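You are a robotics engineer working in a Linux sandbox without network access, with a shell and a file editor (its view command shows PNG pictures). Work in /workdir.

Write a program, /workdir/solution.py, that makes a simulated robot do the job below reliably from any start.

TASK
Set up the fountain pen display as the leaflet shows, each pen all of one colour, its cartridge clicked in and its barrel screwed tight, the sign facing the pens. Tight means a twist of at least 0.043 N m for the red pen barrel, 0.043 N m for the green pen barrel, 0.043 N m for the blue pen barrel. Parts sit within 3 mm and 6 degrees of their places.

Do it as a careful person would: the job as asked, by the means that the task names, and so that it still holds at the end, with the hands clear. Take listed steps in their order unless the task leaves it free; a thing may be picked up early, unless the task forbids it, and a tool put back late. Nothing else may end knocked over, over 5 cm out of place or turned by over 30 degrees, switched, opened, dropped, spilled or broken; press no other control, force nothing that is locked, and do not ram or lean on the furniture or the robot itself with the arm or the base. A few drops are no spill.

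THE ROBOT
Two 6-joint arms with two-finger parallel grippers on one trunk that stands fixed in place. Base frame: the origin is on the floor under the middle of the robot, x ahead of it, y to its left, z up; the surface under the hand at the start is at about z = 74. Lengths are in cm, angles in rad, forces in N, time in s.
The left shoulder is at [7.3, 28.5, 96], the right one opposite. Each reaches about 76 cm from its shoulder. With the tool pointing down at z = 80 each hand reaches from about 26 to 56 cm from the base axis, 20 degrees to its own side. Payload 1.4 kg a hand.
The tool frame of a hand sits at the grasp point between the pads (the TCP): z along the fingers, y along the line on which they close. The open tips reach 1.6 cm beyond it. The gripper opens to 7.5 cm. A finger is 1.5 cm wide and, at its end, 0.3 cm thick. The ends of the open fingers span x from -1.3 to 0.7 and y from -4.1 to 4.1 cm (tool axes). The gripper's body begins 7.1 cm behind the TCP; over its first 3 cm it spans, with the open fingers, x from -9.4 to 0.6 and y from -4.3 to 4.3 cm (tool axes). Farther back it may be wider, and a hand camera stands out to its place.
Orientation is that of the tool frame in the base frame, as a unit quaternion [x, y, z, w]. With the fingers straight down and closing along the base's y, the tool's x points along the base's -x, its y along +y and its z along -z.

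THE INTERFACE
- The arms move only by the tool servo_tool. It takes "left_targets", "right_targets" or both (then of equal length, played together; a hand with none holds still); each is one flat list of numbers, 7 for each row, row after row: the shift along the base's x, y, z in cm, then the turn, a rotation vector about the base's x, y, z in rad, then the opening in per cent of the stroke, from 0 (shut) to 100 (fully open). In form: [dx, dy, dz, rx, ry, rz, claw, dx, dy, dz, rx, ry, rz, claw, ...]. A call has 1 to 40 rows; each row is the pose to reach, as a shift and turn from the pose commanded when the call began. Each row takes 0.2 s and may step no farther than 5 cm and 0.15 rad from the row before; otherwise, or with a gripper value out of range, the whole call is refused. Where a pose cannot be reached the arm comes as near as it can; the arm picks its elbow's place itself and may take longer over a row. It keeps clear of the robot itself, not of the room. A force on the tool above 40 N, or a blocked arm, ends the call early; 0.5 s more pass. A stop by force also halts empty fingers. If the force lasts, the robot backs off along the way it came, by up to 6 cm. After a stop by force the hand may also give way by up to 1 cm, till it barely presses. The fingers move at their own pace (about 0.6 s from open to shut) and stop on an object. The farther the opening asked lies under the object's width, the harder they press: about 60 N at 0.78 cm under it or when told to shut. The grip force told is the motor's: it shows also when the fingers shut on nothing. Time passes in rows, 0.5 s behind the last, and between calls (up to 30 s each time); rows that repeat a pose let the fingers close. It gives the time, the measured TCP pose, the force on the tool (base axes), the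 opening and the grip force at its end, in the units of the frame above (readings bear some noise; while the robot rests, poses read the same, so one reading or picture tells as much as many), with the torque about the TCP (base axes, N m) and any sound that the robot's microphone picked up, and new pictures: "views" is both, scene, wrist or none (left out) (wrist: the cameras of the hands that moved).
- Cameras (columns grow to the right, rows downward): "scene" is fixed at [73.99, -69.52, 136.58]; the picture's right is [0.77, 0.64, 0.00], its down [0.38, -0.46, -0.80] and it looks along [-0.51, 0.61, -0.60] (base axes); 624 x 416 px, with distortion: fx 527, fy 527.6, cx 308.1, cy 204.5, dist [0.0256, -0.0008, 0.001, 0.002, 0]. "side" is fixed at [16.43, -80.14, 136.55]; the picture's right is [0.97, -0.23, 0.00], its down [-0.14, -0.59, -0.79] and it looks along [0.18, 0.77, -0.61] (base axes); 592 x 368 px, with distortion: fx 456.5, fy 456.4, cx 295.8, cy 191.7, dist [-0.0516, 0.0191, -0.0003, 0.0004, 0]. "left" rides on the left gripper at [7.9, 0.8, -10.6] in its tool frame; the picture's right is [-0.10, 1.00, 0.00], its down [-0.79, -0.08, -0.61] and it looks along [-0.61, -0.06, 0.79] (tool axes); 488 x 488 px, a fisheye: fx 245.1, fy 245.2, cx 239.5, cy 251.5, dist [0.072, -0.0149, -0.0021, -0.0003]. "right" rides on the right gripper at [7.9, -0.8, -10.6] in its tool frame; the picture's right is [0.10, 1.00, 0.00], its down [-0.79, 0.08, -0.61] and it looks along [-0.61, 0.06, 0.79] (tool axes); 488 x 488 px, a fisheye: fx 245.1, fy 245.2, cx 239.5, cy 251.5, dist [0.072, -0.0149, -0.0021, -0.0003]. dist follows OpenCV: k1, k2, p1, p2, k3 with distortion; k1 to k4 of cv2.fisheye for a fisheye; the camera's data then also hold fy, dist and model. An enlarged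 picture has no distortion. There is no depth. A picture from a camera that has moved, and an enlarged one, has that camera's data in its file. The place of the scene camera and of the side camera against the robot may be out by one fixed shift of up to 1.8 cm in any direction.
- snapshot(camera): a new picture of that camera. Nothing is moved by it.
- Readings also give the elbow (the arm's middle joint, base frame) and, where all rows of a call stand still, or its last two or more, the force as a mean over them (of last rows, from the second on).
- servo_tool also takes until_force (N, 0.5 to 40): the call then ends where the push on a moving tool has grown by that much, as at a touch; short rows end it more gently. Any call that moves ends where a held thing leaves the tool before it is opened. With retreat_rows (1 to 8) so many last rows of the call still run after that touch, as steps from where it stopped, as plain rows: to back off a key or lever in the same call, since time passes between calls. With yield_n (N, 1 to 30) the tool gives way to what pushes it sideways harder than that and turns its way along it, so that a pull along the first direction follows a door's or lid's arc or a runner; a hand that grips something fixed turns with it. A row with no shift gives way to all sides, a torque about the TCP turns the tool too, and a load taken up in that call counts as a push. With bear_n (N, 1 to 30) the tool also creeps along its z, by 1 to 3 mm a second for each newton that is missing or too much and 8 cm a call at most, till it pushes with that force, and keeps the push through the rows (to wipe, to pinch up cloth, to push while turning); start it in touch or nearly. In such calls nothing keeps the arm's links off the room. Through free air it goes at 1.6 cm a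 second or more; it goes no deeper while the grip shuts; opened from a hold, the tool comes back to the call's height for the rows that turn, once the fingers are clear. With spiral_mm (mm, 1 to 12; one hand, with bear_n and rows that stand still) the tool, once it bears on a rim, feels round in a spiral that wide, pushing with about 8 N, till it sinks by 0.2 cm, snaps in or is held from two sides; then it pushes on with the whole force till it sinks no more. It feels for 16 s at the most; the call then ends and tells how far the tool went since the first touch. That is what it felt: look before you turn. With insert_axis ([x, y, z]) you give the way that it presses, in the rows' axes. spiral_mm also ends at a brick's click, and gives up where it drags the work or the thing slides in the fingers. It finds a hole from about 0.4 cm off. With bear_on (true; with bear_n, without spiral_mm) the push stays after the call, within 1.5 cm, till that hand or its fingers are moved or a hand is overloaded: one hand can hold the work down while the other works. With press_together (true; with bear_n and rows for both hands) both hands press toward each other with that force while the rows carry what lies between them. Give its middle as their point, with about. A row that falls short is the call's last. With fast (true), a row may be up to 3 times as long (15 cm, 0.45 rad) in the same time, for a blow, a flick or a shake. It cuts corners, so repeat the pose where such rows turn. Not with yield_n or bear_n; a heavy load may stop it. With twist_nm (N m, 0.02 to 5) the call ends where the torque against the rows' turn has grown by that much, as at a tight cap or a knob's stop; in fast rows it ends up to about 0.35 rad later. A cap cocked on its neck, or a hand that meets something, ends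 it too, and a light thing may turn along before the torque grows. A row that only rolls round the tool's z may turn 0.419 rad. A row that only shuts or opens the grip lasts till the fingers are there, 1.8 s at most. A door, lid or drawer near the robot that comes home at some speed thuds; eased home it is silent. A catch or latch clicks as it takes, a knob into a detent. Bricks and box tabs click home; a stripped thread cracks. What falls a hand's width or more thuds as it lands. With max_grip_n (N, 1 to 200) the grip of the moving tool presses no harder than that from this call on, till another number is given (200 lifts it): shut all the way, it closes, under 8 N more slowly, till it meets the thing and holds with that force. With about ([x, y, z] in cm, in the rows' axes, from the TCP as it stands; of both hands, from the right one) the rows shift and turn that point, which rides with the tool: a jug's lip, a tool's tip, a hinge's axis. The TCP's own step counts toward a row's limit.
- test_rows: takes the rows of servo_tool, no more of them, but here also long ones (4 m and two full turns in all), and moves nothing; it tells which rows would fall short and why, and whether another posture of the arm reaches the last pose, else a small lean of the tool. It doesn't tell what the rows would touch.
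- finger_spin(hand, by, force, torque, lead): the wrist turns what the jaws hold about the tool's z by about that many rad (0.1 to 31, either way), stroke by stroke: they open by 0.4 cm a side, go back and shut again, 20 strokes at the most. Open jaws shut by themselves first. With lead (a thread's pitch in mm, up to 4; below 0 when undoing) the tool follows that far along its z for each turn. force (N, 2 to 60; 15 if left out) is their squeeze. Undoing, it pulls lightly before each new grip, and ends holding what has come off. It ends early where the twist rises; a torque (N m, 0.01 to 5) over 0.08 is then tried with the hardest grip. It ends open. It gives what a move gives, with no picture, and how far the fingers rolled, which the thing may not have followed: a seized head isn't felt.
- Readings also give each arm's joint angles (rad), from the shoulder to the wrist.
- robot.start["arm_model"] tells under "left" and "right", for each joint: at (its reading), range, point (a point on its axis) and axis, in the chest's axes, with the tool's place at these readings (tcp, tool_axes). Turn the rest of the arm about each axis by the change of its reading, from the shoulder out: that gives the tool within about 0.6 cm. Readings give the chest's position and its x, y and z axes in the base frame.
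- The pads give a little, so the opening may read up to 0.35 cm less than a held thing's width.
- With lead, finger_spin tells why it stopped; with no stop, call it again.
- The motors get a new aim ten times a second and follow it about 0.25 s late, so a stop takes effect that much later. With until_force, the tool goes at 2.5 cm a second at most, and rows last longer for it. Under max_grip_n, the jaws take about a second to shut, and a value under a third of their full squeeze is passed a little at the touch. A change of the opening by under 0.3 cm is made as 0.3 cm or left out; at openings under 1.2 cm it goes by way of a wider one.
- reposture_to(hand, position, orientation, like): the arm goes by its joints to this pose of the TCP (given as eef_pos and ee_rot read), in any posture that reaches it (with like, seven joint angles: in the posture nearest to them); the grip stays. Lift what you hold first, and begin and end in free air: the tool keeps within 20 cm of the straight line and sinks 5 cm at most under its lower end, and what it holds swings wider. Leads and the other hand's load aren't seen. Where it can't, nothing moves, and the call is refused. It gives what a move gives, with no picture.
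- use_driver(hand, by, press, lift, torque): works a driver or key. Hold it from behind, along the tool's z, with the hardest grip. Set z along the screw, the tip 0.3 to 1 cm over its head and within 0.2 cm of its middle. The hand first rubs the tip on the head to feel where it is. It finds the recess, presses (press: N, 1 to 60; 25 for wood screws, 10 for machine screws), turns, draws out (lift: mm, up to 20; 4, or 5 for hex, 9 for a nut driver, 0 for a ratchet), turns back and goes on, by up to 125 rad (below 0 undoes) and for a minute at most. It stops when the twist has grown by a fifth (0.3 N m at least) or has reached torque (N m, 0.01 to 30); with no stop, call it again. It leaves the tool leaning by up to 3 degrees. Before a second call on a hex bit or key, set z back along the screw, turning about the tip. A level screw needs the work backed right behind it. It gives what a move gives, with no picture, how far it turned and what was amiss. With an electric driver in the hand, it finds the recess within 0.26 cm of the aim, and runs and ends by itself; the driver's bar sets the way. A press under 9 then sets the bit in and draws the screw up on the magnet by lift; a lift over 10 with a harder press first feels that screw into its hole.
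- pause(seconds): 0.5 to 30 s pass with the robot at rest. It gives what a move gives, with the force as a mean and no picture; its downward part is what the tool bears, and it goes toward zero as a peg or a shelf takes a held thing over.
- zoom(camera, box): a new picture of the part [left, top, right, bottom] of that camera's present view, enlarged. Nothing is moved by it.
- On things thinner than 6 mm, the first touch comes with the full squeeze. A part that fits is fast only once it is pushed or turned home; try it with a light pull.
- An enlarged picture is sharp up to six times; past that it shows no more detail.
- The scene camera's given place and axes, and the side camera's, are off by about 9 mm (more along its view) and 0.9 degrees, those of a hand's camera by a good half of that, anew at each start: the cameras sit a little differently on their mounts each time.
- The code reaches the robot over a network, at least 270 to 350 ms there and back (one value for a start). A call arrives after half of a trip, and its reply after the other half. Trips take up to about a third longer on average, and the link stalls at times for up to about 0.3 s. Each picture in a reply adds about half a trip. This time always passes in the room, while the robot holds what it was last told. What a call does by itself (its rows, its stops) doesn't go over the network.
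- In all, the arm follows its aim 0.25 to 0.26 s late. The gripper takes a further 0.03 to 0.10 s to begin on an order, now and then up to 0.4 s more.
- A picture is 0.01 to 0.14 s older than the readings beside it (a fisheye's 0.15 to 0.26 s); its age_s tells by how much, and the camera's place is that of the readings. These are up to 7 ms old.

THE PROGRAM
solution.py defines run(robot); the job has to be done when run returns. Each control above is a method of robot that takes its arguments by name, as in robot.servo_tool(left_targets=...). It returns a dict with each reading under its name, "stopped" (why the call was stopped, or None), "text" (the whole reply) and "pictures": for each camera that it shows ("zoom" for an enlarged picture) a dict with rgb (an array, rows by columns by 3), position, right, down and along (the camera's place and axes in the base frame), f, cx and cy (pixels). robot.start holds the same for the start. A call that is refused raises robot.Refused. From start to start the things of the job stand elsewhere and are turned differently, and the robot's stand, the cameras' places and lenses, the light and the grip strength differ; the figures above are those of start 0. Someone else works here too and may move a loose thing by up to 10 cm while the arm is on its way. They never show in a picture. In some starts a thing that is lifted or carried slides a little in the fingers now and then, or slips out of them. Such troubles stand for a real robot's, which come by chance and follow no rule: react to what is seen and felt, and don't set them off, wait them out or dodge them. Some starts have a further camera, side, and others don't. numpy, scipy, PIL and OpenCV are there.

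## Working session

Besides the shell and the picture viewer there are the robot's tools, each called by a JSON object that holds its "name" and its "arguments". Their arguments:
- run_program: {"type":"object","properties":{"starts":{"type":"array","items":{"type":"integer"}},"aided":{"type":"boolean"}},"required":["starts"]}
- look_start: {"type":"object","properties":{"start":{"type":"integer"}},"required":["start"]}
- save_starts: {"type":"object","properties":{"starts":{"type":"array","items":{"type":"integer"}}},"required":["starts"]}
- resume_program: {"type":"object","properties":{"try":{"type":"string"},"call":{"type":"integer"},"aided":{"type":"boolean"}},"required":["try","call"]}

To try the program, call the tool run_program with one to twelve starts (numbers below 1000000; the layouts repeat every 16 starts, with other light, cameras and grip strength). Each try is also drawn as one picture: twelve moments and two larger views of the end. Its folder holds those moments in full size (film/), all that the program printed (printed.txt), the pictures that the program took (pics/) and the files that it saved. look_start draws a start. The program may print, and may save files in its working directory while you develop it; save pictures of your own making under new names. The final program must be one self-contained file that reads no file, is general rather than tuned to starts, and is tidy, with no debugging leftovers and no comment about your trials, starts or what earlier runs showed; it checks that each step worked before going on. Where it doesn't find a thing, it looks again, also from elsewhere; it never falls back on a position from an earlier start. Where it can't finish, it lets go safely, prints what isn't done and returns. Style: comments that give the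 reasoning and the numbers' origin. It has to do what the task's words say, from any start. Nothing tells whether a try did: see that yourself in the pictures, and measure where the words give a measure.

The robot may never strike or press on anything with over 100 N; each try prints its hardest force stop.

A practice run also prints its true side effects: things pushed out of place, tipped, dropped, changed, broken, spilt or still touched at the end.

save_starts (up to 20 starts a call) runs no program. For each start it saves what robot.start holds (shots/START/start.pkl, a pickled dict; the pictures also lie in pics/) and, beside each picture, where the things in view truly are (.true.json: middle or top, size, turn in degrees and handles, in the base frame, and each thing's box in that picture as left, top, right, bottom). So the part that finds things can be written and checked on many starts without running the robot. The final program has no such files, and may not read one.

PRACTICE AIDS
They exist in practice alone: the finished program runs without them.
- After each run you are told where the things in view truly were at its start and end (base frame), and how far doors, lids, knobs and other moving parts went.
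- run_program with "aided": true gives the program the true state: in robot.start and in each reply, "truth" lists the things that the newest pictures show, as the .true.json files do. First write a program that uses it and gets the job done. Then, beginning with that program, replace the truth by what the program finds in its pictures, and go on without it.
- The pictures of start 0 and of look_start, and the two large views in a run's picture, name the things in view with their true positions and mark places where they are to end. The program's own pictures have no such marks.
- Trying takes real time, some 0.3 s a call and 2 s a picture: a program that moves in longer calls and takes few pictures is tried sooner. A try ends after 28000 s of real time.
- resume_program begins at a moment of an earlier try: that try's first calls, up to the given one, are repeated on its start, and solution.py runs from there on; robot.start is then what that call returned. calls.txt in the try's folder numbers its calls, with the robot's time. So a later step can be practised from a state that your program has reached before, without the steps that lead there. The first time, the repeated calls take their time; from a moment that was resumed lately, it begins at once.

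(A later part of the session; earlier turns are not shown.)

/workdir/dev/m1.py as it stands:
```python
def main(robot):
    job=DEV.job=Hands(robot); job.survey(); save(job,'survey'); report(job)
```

View /workdir/dev/a.png

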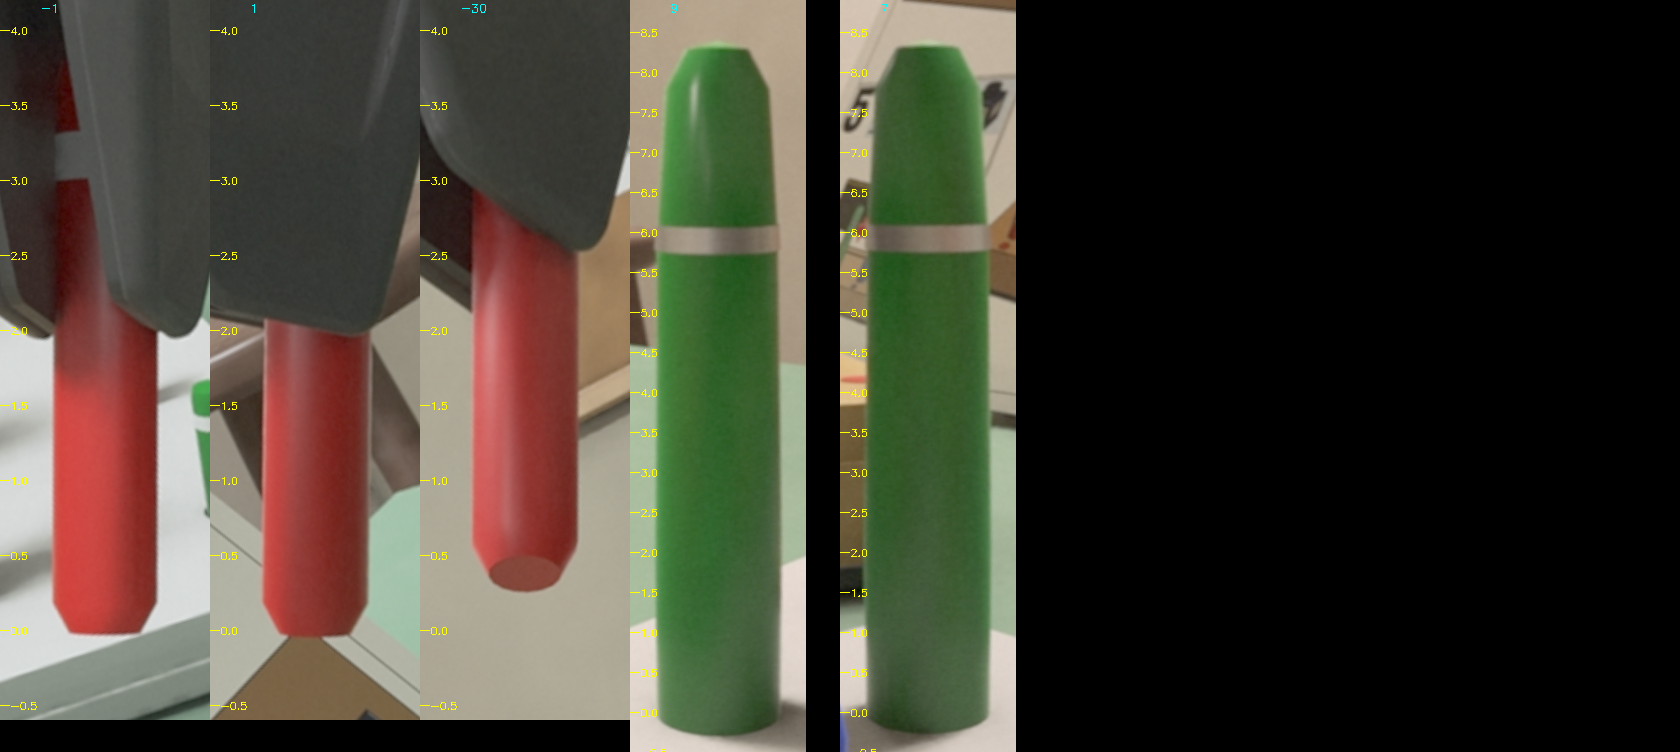

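```bash
cd /workdir && wc -l src/*.py dev/*.py && cat build.sh && cat src/10_geom.py src/20_kin.py
```

```text
   148 src/10_geom.py
    74 src/20_kin.py
   273 src/30_vision.py
    85 src/35_belief.py
   153 src/38_hand.py
   336 src/40_things.py
   200 src/50_arm.py
   245 src/60_world.py
   245 src/70_plan.py
   163 src/75_look.py
   157 src/80_skills.py
     9 dev/an1.py
    25 dev/an2.py
    13 dev/an3.py
    22 dev/an4.py
    32 dev/an5.py
    29 dev/an6.py
    15 dev/an7.py
    12 dev/an8.py
    35 dev/an9.py
    44 dev/base.py
    13 dev/cmp.py
    21 dev/cp.py
    21 dev/draw.py
    22 dev/e1.py
    33 dev/e2.py
    25 dev/e3.py
    24 dev/e4.py
    22 dev/e5.py
    42 dev/e6.py
    14 dev/ed.py
    12 dev/feas.py
   108 dev/hooks.py
    40 dev/kin.py
    28 dev/kin0.py
     2 dev/lay.py
    14 dev/lib.py
     2 dev/m1.py
    22 dev/m2.py
    21 dev/m3.py
    13 dev/mont.py
    43 dev/ov.py
    31 dev/rect.py
    16 dev/st0.py
     6 dev/truth.py
    26 dev/xarm.py
     8 dev/zat.py
  2944 total
#!/bin/bash
# ./build.sh            -> final program;  ./build.sh dev/m1.py -> with hooks and that main
cd /workdir; cat src/*.py > solution.py
[ -n "$1" ] && cat dev/hooks.py $1 >> solution.py
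python -c "import ast;ast.parse(open('solution.py').read())" && wc -l solution.py
import copy
import itertools
import math

import cv2
import numpy as np
from scipy.sparse.csgraph import dijkstra
from scipy.spatial.transform import Rotation

# ----------------------------------------------------------------------------------------------
# Geometry. Lengths in cm; a pose is a 4 x 4 matrix that maps a thing's own frame into another.
# ----------------------------------------------------------------------------------------------

EX, EY, EZ = np.eye(3)
DEG = math.pi / 180


def unit(v):
    v = np.asarray(v, float)
    return v / np.maximum(np.linalg.norm(v, axis=-1, keepdims=True), 1e-12)


def norm(v):
    return float(np.linalg.norm(v))


def wrap(angle, period=2 * math.pi):
    return (angle + period / 2) % period - period / 2


def rot(v):
    return cv2.Rodrigues(np.asarray(v, float))[0]


def rotvec(R):
    half = 0.5 * np.array([R[2, 1] - R[1, 2], R[0, 2] - R[2, 0], R[1, 0] - R[0, 1]])
    sine, cosine = norm(half), (R[0, 0] + R[1, 1] + R[2, 2] - 1) / 2
    if cosine < -0.9:
        return Rotation.from_matrix(R[:3, :3]).as_rotvec()
    return half * (math.atan2(sine, cosine) / sine if sine > 1e-9 else 1.0)


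def pose(R=None, p=(0, 0, 0)):
    T = np.eye(4)
    if R is not None:
        T[:3, :3] = R
    T[:3, 3] = p
    return T


def shift(x=0.0, y=0.0, z=0.0):
    return pose(None, (x, y, z))


def spin(axis, angle):
    """A turn about the x, y or z axis (0, 1, 2) as a pose; a stack of them for many angles."""
    T = np.zeros(np.shape(angle) + (4, 4))
    i, j = (axis + 1) % 3, (axis + 2) % 3
    T[..., axis, axis] = T[..., 3, 3] = 1
    T[..., i, i] = T[..., j, j] = np.cos(angle)
    T[..., j, i] = np.sin(angle)
    T[..., i, j] = -T[..., j, i]
    return T


def upright(x, y, z, yaw):
    return shift(x, y, z) @ spin(2, yaw)


inv = np.linalg.inv


def apply(T, points):
    moved = np.asarray(points, float) @ np.swapaxes(T[..., :3, :3], -1, -2)
    return moved + (T[:3, 3] if T.ndim == 2 else T[..., None, :3, 3])


def yaw_of(T):
    return math.atan2(T[1, 0], T[0, 0])


def lean_of(T):
    """Angle between a pose's z and the vertical."""
    return math.acos(np.clip(T[2, 2], -1, 1))


def swing(a, b):
    """The shortest rotation that takes direction a to direction b."""
    axis = np.cross(a, b)
    return rot(unit(axis) * math.atan2(norm(axis), np.dot(a, b)))


def nudge(T, step):
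    """T shifted by step[:3] and turned by step[3:], both along its own axes."""
    return T @ pose(rot(step[3:]), step[:3])


def gap_between(A, B):
    """The step that nudges pose A onto pose B."""
    D = inv(A) @ B
    return np.r_[D[:3, 3], rotvec(D)]


def blend(A, B, part):
    return nudge(A, gap_between(A, B) * part)


def box_corners(low, high):
    return np.array(list(itertools.product(*zip(low, high))), float)



def variances(*sigmas):
    return np.diag(np.square(sigmas))


def turned_spread(R, spread):
    """The covariance of a step, carried over into other axes."""
    both = np.kron(np.eye(2), R[:3, :3])
    return both @ spread @ both.T


class Boxes:
    """Many boxes at once, each given as (pose, low corner, high corner)."""

    def __init__(self, boxes):
        self.into = inv(np.array([T @ shift(*np.add(low, high) / 2) for T, low, high in boxes]))
        self.half = np.array([np.subtract(high, low) / 2 for _, low, high in boxes])

    def distance(self, points):
        """From each point to the nearest box; negative inside one."""
        flat = points.reshape(-1, 3).astype(np.float32)
        best = np.full(len(flat), np.inf, np.float32)
        for into, half in zip(self.into.astype(np.float32), self.half.astype(np.float32)):
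            x, y, z = np.abs(into[:3, :3] @ flat.T + into[:3, 3:]) - half[:, None]
            outside = np.sqrt(np.maximum(x, 0) ** 2 + np.maximum(y, 0) ** 2 + np.maximum(z, 0) ** 2)
            best = np.minimum(best, np.where(outside > 0, outside, np.maximum(np.maximum(x, y), z)))
        return best.reshape(points.shape[:-1])

    def hide(self, points, eye, margin):
        """Which points cannot be seen from the eye for a box in the way."""
        a = apply(self.into, points)
        way = apply(self.into, eye[None]) - a
        way[np.abs(way) < 1e-9] = 1e-9
        size = (self.half + margin)[:, None]
        near, far = (-size - a) / way, (size - a) / way
        enter, leave = np.minimum(near, far).max(axis=2), np.maximum(near, far).min(axis=2)
        return ((enter < leave) & (leave > 0) & (enter < 1)).any(axis=0)


# ----------------------------------------------------------------------------------------------
# Kinematics. Joint angles are (yaw, shoulder, elbow, pitch, side, roll), the same way round for
# both arms. Every function takes one set of angles or poses, or a stack of them.
# ----------------------------------------------------------------------------------------------


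class Chain:
    """One arm's links, measured off the robot's own arm model."""

    JOINTS = [0, 1, 3, 4, 5, 6]  # the model's third joint is a dummy
    AXES = [2, 1, 1, 1, 0, 2]

    def __init__(self, start, side):
        model = start["arm_model"][side]
        at, ends, point, axis = (np.array(model[k], float)[self.JOINTS] for k in ("at", "range", "point", "axis"))
        self.sign = np.array([axis[0, 2], 1, 1, 1, axis[0, 2], axis[0, 2]])
        self.zero = np.array([0, 0, 0, 0, math.pi / 2, 0])
        self.low, self.high = np.sort((ends.T - self.zero) * self.sign, axis=0)
        q = (at - self.zero) * self.sign
        ahead = np.array([math.cos(q[0]), math.sin(q[0]), 0])
        wrist = point[4] + axis[4] * np.dot(point[5] - point[4], axis[4])
        fore = point[3] - point[2]
        self.base = pose(Rotation.from_matrix(np.array(start["chest axes"]).T).as_matrix(),
                         start["chest position"]) @ shift(*point[0, :2], point[1, 2])
        self.bend = math.atan2(fore @ ahead, fore[2]) - q[1] - q[2]
        self.out, self.upper, self.fore = (point[1] - point[0]) @ ahead, norm(point[2] - point[1]), norm(fore)
        self.neck = norm(wrist - point[3])
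        self.tool = np.array(model["tool_axes"]) @ (np.array(model["tcp"]) - wrist)
        self.links = [np.eye(4), shift(x=self.out), shift(z=self.upper),
                      shift(self.fore * math.sin(self.bend), 0, self.fore * math.cos(self.bend)),
                      shift(z=self.neck), np.eye(4)]

    def frames(self, q):
        """The pose of each joint, and last that of the tool."""
        q, T, out = np.asarray(q, float), self.base, []
        for k, (link, axis) in enumerate(zip(self.links, self.AXES)):
            T = T @ link @ spin(axis, q[..., k])
            out.append(T)
        return out + [T @ shift(*self.tool)]

    def fk(self, q):
        return self.frames(q)[-1]

    def ik(self, T, error=0.0):
        """The angles (elbow up) for tool poses, and their least distance from a limit, in rad.

        The limits hold for the motors, whose angles are less than the links' by `error`.
        """
        T = inv(self.base) @ T
        wrist = T[..., :3, 3] - T[..., :3, :3] @ self.tool
        yaw = np.arctan2(wrist[..., 1], wrist[..., 0])
        M = spin(2, -yaw) @ T
        side = -np.arcsin(np.clip(M[..., 1, 2], -1, 1))
        pitch = np.arctan2(M[..., 0, 2], M[..., 2, 2]) % (2 * math.pi)
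        roll = np.arctan2(M[..., 1, 0], M[..., 1, 1])
        r = np.hypot(wrist[..., 0], wrist[..., 1]) - self.out - self.neck * np.sin(pitch)
        z = wrist[..., 2] - self.neck * np.cos(pitch)
        cosine = (r * r + z * z - self.upper ** 2 - self.fore ** 2) / (2 * self.upper * self.fore)
        fold = np.arccos(np.clip(cosine, -1, 1))
        shoulder = np.arctan2(r, z) - np.arctan2(self.fore * np.sin(fold), self.upper + self.fore * np.cos(fold))
        elbow = fold - self.bend
        q = np.stack([yaw, shoulder, elbow, pitch - shoulder - elbow, side, roll], -1)
        room = np.minimum(q - error - self.low, self.high - q + error).min(axis=-1)
        # A straight elbow is a limit too: near it the arm has no control along its length.
        straight = np.minimum(fold, (q - error)[..., 2] + self.bend)
        return q, np.minimum(room, np.where(cosine > 1, 1 - cosine, 0.5 * straight) - 0.12)

    def jacobian(self, q, point):
        """Motion of a point that rides on the tool (cm), and the tool's turn, for each joint."""
        frames = self.frames(q)
        axes = np.array([T[:3, axis] for T, axis in zip(frames, self.AXES)])
        return np.vstack([np.cross(axes, point - np.array([T[:3, 3] for T in frames[:6]])).T, axes.T])
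```

```bash
cd /workdir && cat src/30_vision.py src/35_belief.py
```

```text
# ----------------------------------------------------------------------------------------------
# Pictures, and fitting a known outline to one.
# ----------------------------------------------------------------------------------------------

# Typical tints as (log R/G, log B/G), with the picture balanced so that the table has its own.
TINTS = {"table": (-0.27, -0.21), "white": (0.0, 0.0), "wood": (0.2, -0.42),
         "red": (0.8, 0.0), "green": (-0.68, -0.56), "blue": (-0.35, 0.55)}
SHADES = list(TINTS) + ["dark", "unseen"]


class View:
    """One picture with its lens. `told` is the camera's pose as the robot reports it."""

    def __init__(self, picture):
        self.rgb = np.asarray(picture["rgb"], np.float32)
        self.size = np.array(self.rgb.shape[1::-1])
        axes = np.array([picture["right"], picture["down"], picture["along"]], float).T
        self.told = pose(Rotation.from_matrix(axes).as_matrix(), picture["position"])
        self.f = np.array([picture["f"], picture.get("fy", picture["f"])], float)
        self.centre = np.array([picture["cx"], picture["cy"]], float)
        self.dist = None if picture.get("dist") is None else np.asarray(picture["dist"], float)
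        self.fisheye = picture.get("model") == "fisheye"
        self.hidden = np.zeros(self.rgb.shape[:2], np.uint8)
        self._blurred = {}

    def pixels(self, points):
        """Points in the camera's frame -> pixels."""
        P = np.asarray(points, float)
        if self.fisheye:
            r = np.maximum(np.hypot(P[..., 0], P[..., 1]), 1e-9)
            t = np.minimum(np.arctan2(r, P[..., 2]), 1.5)
            k1, k2, k3, k4 = self.dist[:4]
            t2 = t * t
            bent = t * (1 + t2 * (k1 + t2 * (k2 + t2 * (k3 + t2 * k4))))
            return P[..., :2] * (bent / r)[..., None] * self.f + self.centre
        u = P[..., :2] / np.maximum(P[..., 2:], 0.05)
        if self.dist is not None:
            k1, k2, p1, p2 = self.dist[:4]
            x, y = u[..., 0], u[..., 1]
            r2 = np.minimum(x * x + y * y, 2.0)
            s = 1 + k1 * r2 + k2 * r2 * r2
            u = np.stack([x * s + 2 * p1 * x * y + p2 * (r2 + 2 * x * x),
                          y * s + p1 * (r2 + 2 * y * y) + 2 * p2 * x * y], -1)
        return u * self.f + self.centre

    def blurred(self, sigma):
        if sigma not in self._blurred:
            self._blurred[sigma] = cv2.GaussianBlur(self.rgb, (0, 0), sigma)
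        return self._blurred[sigma]

    def sample(self, uv, sigma=0.7):
        uv = np.asarray(uv, np.float32)
        grid = uv.reshape(len(uv), -1, 2)
        found = cv2.remap(self.blurred(sigma), grid[..., 0], grid[..., 1], cv2.INTER_LINEAR,
                          borderMode=cv2.BORDER_REPLICATE)
        return found.reshape(uv.shape[:-1] + (3,))

    def shows(self, uv):
        """Which pixels lie in the picture and are not behind the robot."""
        inside = np.all((uv > 2) & (uv < self.size - 3), axis=-1)
        if self.fisheye:
            inside &= np.linalg.norm(uv - self.centre, axis=-1) < 0.6 * self.size[0]
        at = np.clip(uv, 0, self.size - 1).astype(int)
        return inside & (self.hidden[at[..., 1], at[..., 0]] == 0)

    def hide(self, solids, margin):
        """Mark what convex solids (corner lists in the camera's frame) cover, plus a margin."""
        for corners in solids:
            corners = corners[corners[:, 2] > 0.5]
            if len(corners) < 3:
                continue
            hull = cv2.convexHull(np.clip(self.pixels(corners), -9999, 9999).astype(np.int32))
            cv2.fillConvexPoly(self.hidden, hull, 1)
            rim = margin * self.f[0] / np.linalg.norm(corners, axis=1).mean()
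            cv2.polylines(self.hidden, [hull], True, 1, int(min(2 * rim + 2, 200)))

    def shades(self, uv, table):
        """The index in SHADES of what each pixel shows, given the table's colour in this camera."""
        rgb = self.sample(uv)
        level = np.log(rgb + 8) - np.log(table + 8)
        tint = level[..., ::2] - level[..., 1:2] + TINTS["table"]
        found = np.argmin([np.square(tint - typical).sum(axis=-1) for typical in TINTS.values()], axis=0)
        found[rgb.max(axis=-1) < 0.27 * table.max()] = SHADES.index("dark")
        found[~self.shows(uv)] = SHADES.index("unseen")
        return found


# How the colour changes when an edge is crossed outward; ANY accepts every change.
ANY = np.zeros(3)
LIGHTER = unit([1, 1, 1])
LEAVING = {"red": unit([-2, 1, 1]), "green": unit([1, -2, 1]), "blue": unit([1, 1, -2])}


def edge_rows(points, along, outward, change, weight=1.0):
    """An outline is an array with one row per sample: place, tangent, outward, change, weight."""
    rows = np.zeros((len(points), 13))
    rows[:, :3], rows[:, 3:6], rows[:, 6:9] = points, along, outward
    rows[:, 9:12], rows[:, 12] = change, weight
    return rows


def line_edge(a, b, outward, change, step, weight=1.0):
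    a, b = np.asarray(a, float), np.asarray(b, float)
    n = max(2, round(norm(b - a) / step))
    part = (np.arange(n) + 1) / (n + 1)
    return edge_rows(a + np.outer(part, b - a), unit(b - a), outward, change, weight)


def polygon_edge(corners, change, step, weight=1.0):
    corners = np.asarray(corners, float)
    return np.vstack([line_edge(a, b, unit((a + b) / 2 - corners.mean(axis=0)), change, step, weight)
                      for a, b in zip(corners, np.roll(corners, -1, axis=0))])


def circle_edge(centre, radius, change, n, weight=1.0, middle=0.0, span=2 * math.pi, outward=None):
    a = middle + span * ((np.arange(n) + 0.5) / n - 0.5)
    out = np.c_[np.cos(a), np.sin(a), np.zeros(n)]
    return edge_rows(np.asarray(centre, float) + radius * out, np.c_[-out[:, 1], out[:, 0], out[:, 2]],
                     out if outward is None else outward, change, weight)


def near_arc(eye, z, radius, outward, change, weight=1.0, span=2.1):
    """The part of a ring round the z axis that faces the eye."""
    return circle_edge((0, 0, z), radius, change, round(4.3 * span), weight, math.atan2(eye[1], eye[0]), span, outward)


def flanks(eye, low, high, change, step, weight=1.0):
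    """The two sides of a cylinder or cone between rings (z, radius), as seen from the eye."""
    (z0, r0), (z1, r1) = low, high
    touch = (r0 + (r1 - r0) / (z1 - z0) * (eye[2] - z0)) / max(math.hypot(eye[0], eye[1]), 1e-6)
    if abs(touch) > 0.9:
        return np.zeros((0, 13))
    angles = math.atan2(eye[1], eye[0]) + math.acos(touch) * np.array([-1, 1])
    return np.vstack([line_edge(r0 * out + z0 * EZ, r1 * out + z1 * EZ, out, change, step, weight)
                      for out in np.c_[np.cos(angles), np.sin(angles), np.zeros(2)]])


def box_edges(eye, low, high, step, foot=1.0):
    """The edges of a box that show from the eye. Its lower ones, lost in shadow, weigh `foot`."""
    parts = []
    for axis in range(3):
        i, j = (axis + 1) % 3, (axis + 2) % 3
        for si, sj in itertools.product((-1, 1), repeat=2):
            a = np.array(low, float)
            a[i], a[j] = (high if si > 0 else low)[i], (high if sj > 0 else low)[j]
            if si * (eye[i] - a[i]) > 0 or sj * (eye[j] - a[j]) > 0:
                b = a.copy()
                b[axis] = high[axis]
                parts.append(line_edge(a, b, unit(si * np.eye(3)[i] + sj * np.eye(3)[j]), ANY, step,
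                                       foot if b[2] == low[2] else 1.0))
    return np.vstack(parts)


def rectangle(x, y, z, half_x, half_y):
    return np.array([[x - half_x, y - half_y, z], [x + half_x, y - half_y, z],
                     [x + half_x, y + half_y, z], [x - half_x, y + half_y, z]])


def hexagon(x, y, z, across_flats):
    """Its flats face along x."""
    a = math.pi / 6 + np.arange(6) * math.pi / 3
    return np.c_[np.cos(a), np.sin(a), np.zeros(6)] * across_flats / math.sqrt(3) + (x, y, z)


def find_edges(view, uv, normal, change, reach):
    """Along each normal, the two likeliest edges: their offsets (pixels) and strengths."""
    step = 1.0 if reach <= 14 else 2.0 if reach <= 40 else 3.0
    s = np.arange(-math.ceil(reach / step) - 2, math.ceil(reach / step) + 3) * step
    line = uv[:, None] + s[None, :, None] * normal[:, None]
    side = np.c_[-normal[:, 1], normal[:, 0]][:, None] * 1.3 * step
    profile = sum(view.sample(line + k * side, 0.7 * step) for k in (-1, 0, 1)) / 3
    signed = np.any(change != 0, axis=1)[:, None]

    def slope(values):
        g = values[:, 2:] - values[:, :-2]
        return np.where(signed, np.einsum("nsc,nc->ns", g, change), np.linalg.norm(g, axis=2))

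    # Ratios of brightness rank the edges, as they stay the same in shadow. Plain differences
    # place them, as the lens blurs those evenly.
    ratio, plain = slope(np.log(profile + 14)), np.linalg.norm(profile[:, 2:] - profile[:, :-2], axis=2)
    rank = ratio[:, 1:-1]
    peak = (rank >= ratio[:, :-2]) & (rank > ratio[:, 2:]) & (rank > 0.04)
    score = np.where(peak, np.minimum(rank, 0.3) + 0.1 * rank, 0) * np.exp(-0.5 * (s[2:-2] / reach) ** 2)
    offsets, strengths, row = [], [], np.arange(len(uv))
    for _ in range(2):
        k = score.argmax(axis=1)
        strengths.append(np.where(score[row, k] > 0, rank[row, k], 0))
        score[row, k] = 0
        near = np.clip(k[:, None] + np.arange(3), 1, plain.shape[1] - 2)
        j = near[row, np.take_along_axis(plain, near, 1).argmax(axis=1)]
        a, b, c = (plain[row, j + d] for d in (-1, 0, 1))
        offsets.append(s[j + 1] + step * np.clip(0.5 * (c - a) / np.maximum(2 * b - a - c, 1e-6), -1, 1))
    return np.array(offsets).T, np.array(strengths).T


class Fit:
    """What a picture tells of a pose: `rows @ (step from T) = rest`, each row good to about 1."""

    def __init__(self, T, rows=np.zeros((0, 6)), rest=None, agree=0.0, count=0, seen=0):
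        self.T, self.rows, self.rest = T, rows, np.zeros(len(rows)) if rest is None else rest
        self.agree, self.count, self.seen = agree, count, seen

    @property
    def score(self):
        return self.count * self.agree ** 3


def pixel_slopes(view, T, points, normal):
    """How far each sample moves along its normal for a step of the pose."""
    P = apply(T, points)
    here = view.pixels(P)
    pull = np.stack([((view.pixels(P + 1e-3 * axis) - here) * normal).sum(axis=1) for axis in T[:3, :3].T], 1) / 1e-3
    return here, np.c_[pull, np.cross(points, pull)]


def fit_outline(view, outline, prior, spread, guess=None, reach_cm=None, hidden=None):
    """Move a thing's pose in the camera's frame till its outline lies on the picture's edges.

    outline(eye) gives the edges seen from a point of the thing's frame. The pose is expected at
    `prior` with covariance `spread`. hidden(points, eye) tells which samples other things cover.
    """
    T = prior if guess is None else guess
    # A seventh unknown lets the whole outline swell, as blur and exposure make it do.
    stiffness = np.diag(np.r_[np.zeros(6), 1 / 0.4 ** 2])
    stiffness[:6, :6] = inv(spread + 1e-10 * np.eye(6))
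    reach, swell = None, 0.0
    while True:
        eye = inv(T)[:3, 3]
        edges = outline(eye)
        P = apply(T, edges[:, :3])
        uv = view.pixels(P)
        seen = view.shows(uv) & (P[:, 2] > 1)
        if hidden and seen.any():
            seen[seen] = ~hidden(edges[seen, :3], eye)
        if seen.sum() < 8:
            return Fit(T)
        edges, uv, per_cm = edges[seen], uv[seen], view.f[0] / np.median(np.linalg.norm(P[seen], axis=1))
        tangent, outward = (view.pixels(apply(T, edges[:, :3] + 0.01 * edges[:, k:k + 3])) - uv for k in (3, 6))
        normal = unit(np.c_[-tangent[:, 1], tangent[:, 0]])
        normal *= np.where((normal * outward).sum(axis=1) < 0, -1, 1)[:, None]
        finest = max(2.5, 0.05 * per_cm)
        if reach is None:
            J = pixel_slopes(view, T, edges[:, :3], normal)[1]
            likely = 2.5 * math.sqrt(np.percentile(((J @ spread) * J).sum(axis=1), 80))
            reach = max(min(likely, (reach_cm or 1.2) * per_cm, 70), 1.6 * finest)
        offsets, strengths = find_edges(view, uv, normal, edges[:, 9:12], reach)
        strengths *= view.shows(uv[:, None] + offsets[..., None] * normal[:, None])
        row = np.arange(len(uv))
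        for part in (0.5, 0.28, 0.18):
            scale = part * reach
            now, J = pixel_slopes(view, T, edges[:, :3], normal)
            J = np.c_[J, np.ones(len(J))]
            miss = offsets - ((now - uv) * normal).sum(axis=1)[:, None] - swell
            trust = np.minimum(strengths / 0.15, 1) / (1 + (miss / (1.5 * scale)) ** 2) ** 2
            best = trust.argmax(axis=1)
            miss, trust = miss[row, best], trust[row, best]
            # Neighbouring samples share their errors, so each counts for a quarter.
            w = 0.25 * trust * edges[:, 12] / scale ** 2
            info, pull = J.T @ (J * w[:, None]), J.T @ (w * miss)
            step = np.linalg.solve(info + stiffness, pull + stiffness @ np.r_[gap_between(T, prior), -swell])
            T, swell = nudge(T, step[:6]), swell + step[6]
        if reach <= finest:
            break
        reach = max(finest, 0.55 * reach)
    good = (np.abs(miss) < 0.5 * finest) & (strengths[row, best] > 0)
    pull = pull - info @ step - stiffness[6] * swell
    share = info[:6, 6] / (info[6, 6] + stiffness[6, 6])
    sizes, axes = np.linalg.eigh(info[:6, :6] - np.outer(share, info[6, :6]))
    sizes, axes = np.sqrt(sizes[sizes > 1e-3]), axes[:, sizes > 1e-3]
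    return Fit(T, axes.T * sizes[:, None], axes.T @ (pull[:6] - share * pull[6]) / sizes,
               float(np.average(good, weights=edges[:, 12])), int(good.sum()), len(good))


# ----------------------------------------------------------------------------------------------
# One Kalman filter holds everything that is uncertain: the errors of the joints, the cameras'
# places and the things' poses. So a picture of a known thing also corrects the arm that took it.
# ----------------------------------------------------------------------------------------------


class Node:
    """Six numbers in the filter: a pose, or an error for each joint."""

    def __init__(self, value, at):
        self.value, self.at = value, slice(at, at + 6)

    def stepped(self, step):
        return nudge(self.value, step) if self.value.ndim == 2 else self.value + step


class Belief:
    # No outline or lens model is better than this (cm, rad).
    FLOOR = variances(0.012, 0.012, 0.012, 0.002, 0.002, 0.002)

    def __init__(self):
        self.nodes, self.P = [], np.zeros((0, 0))

    def add(self, value, spread):
        self.nodes.append(Node(value, len(self.P)))
        self.P = np.pad(self.P, (0, 6))
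        self.reset(self.nodes[-1], value, spread)
        return self.nodes[-1]

    def reset(self, node, value, spread):
        node.value = value
        self.loosen(node, spread, 0.0)

    def loosen(self, node, spread, keep=1.0):
        """Add doubt, after keeping only a part of the old."""
        self.P[node.at] *= keep
        self.P[:, node.at] *= keep
        self.P[node.at, node.at] += spread

    def slopes(self, read, nodes):
        """The pose that read() gives, and how it steps with each number of the filter."""
        T, H = read(), np.zeros((6, len(self.P)))
        for node in set(nodes):
            value = node.value
            for k, step in enumerate(1e-5 * np.eye(6)):
                node.value = node.stepped(step)
                H[:, node.at.start + k] = gap_between(T, read()) / 1e-5
                node.value = value
        return T, H

    def predict(self, read, nodes):
        T, H = self.slopes(read, nodes)
        return T, H @ self.P @ H.T

    def restate(self, node, read, nodes):
        """Let a node stand for the pose that read() gives, keeping what is known about it."""
        node.value, H = self.slopes(read, nodes)
        cross = H @ self.P
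        self.P[node.at], self.P[:, node.at] = cross, cross.T
        self.P[node.at, node.at] = cross @ H.T

    def surprise(self, read, nodes, fit):
        """How far a fit lies from what is expected, in standard deviations."""
        T, spread = self.predict(read, nodes)
        miss = fit.rest - fit.rows @ gap_between(fit.T, T)
        return math.sqrt(miss @ np.linalg.solve(fit.rows @ (spread + self.FLOOR) @ fit.rows.T + np.eye(len(miss)), miss))

    def update(self, read, nodes, fit):
        noise = np.eye(len(fit.rows)) + fit.rows @ self.FLOOR @ fit.rows.T
        before, total = [node.value for node in self.nodes], np.zeros(len(self.P))
        # The first errors are several degrees, too much for one linear step.
        for _ in range(4):
            T, H = self.slopes(read, nodes)
            H = fit.rows @ H
            gain = np.linalg.solve(H @ self.P @ H.T + noise, H @ self.P).T
            last, total = total, gain @ (fit.rest - fit.rows @ gap_between(fit.T, T) + H @ total)
            for node, value in zip(self.nodes, before):
                node.value = value
                node.value = node.stepped(total[node.at])
            if np.abs((total - last).reshape(-1, 6)[:, 3:]).max() < 0.01:
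                break
        self.P -= gain @ H @ self.P
        self.P = (self.P + self.P.T) / 2
```

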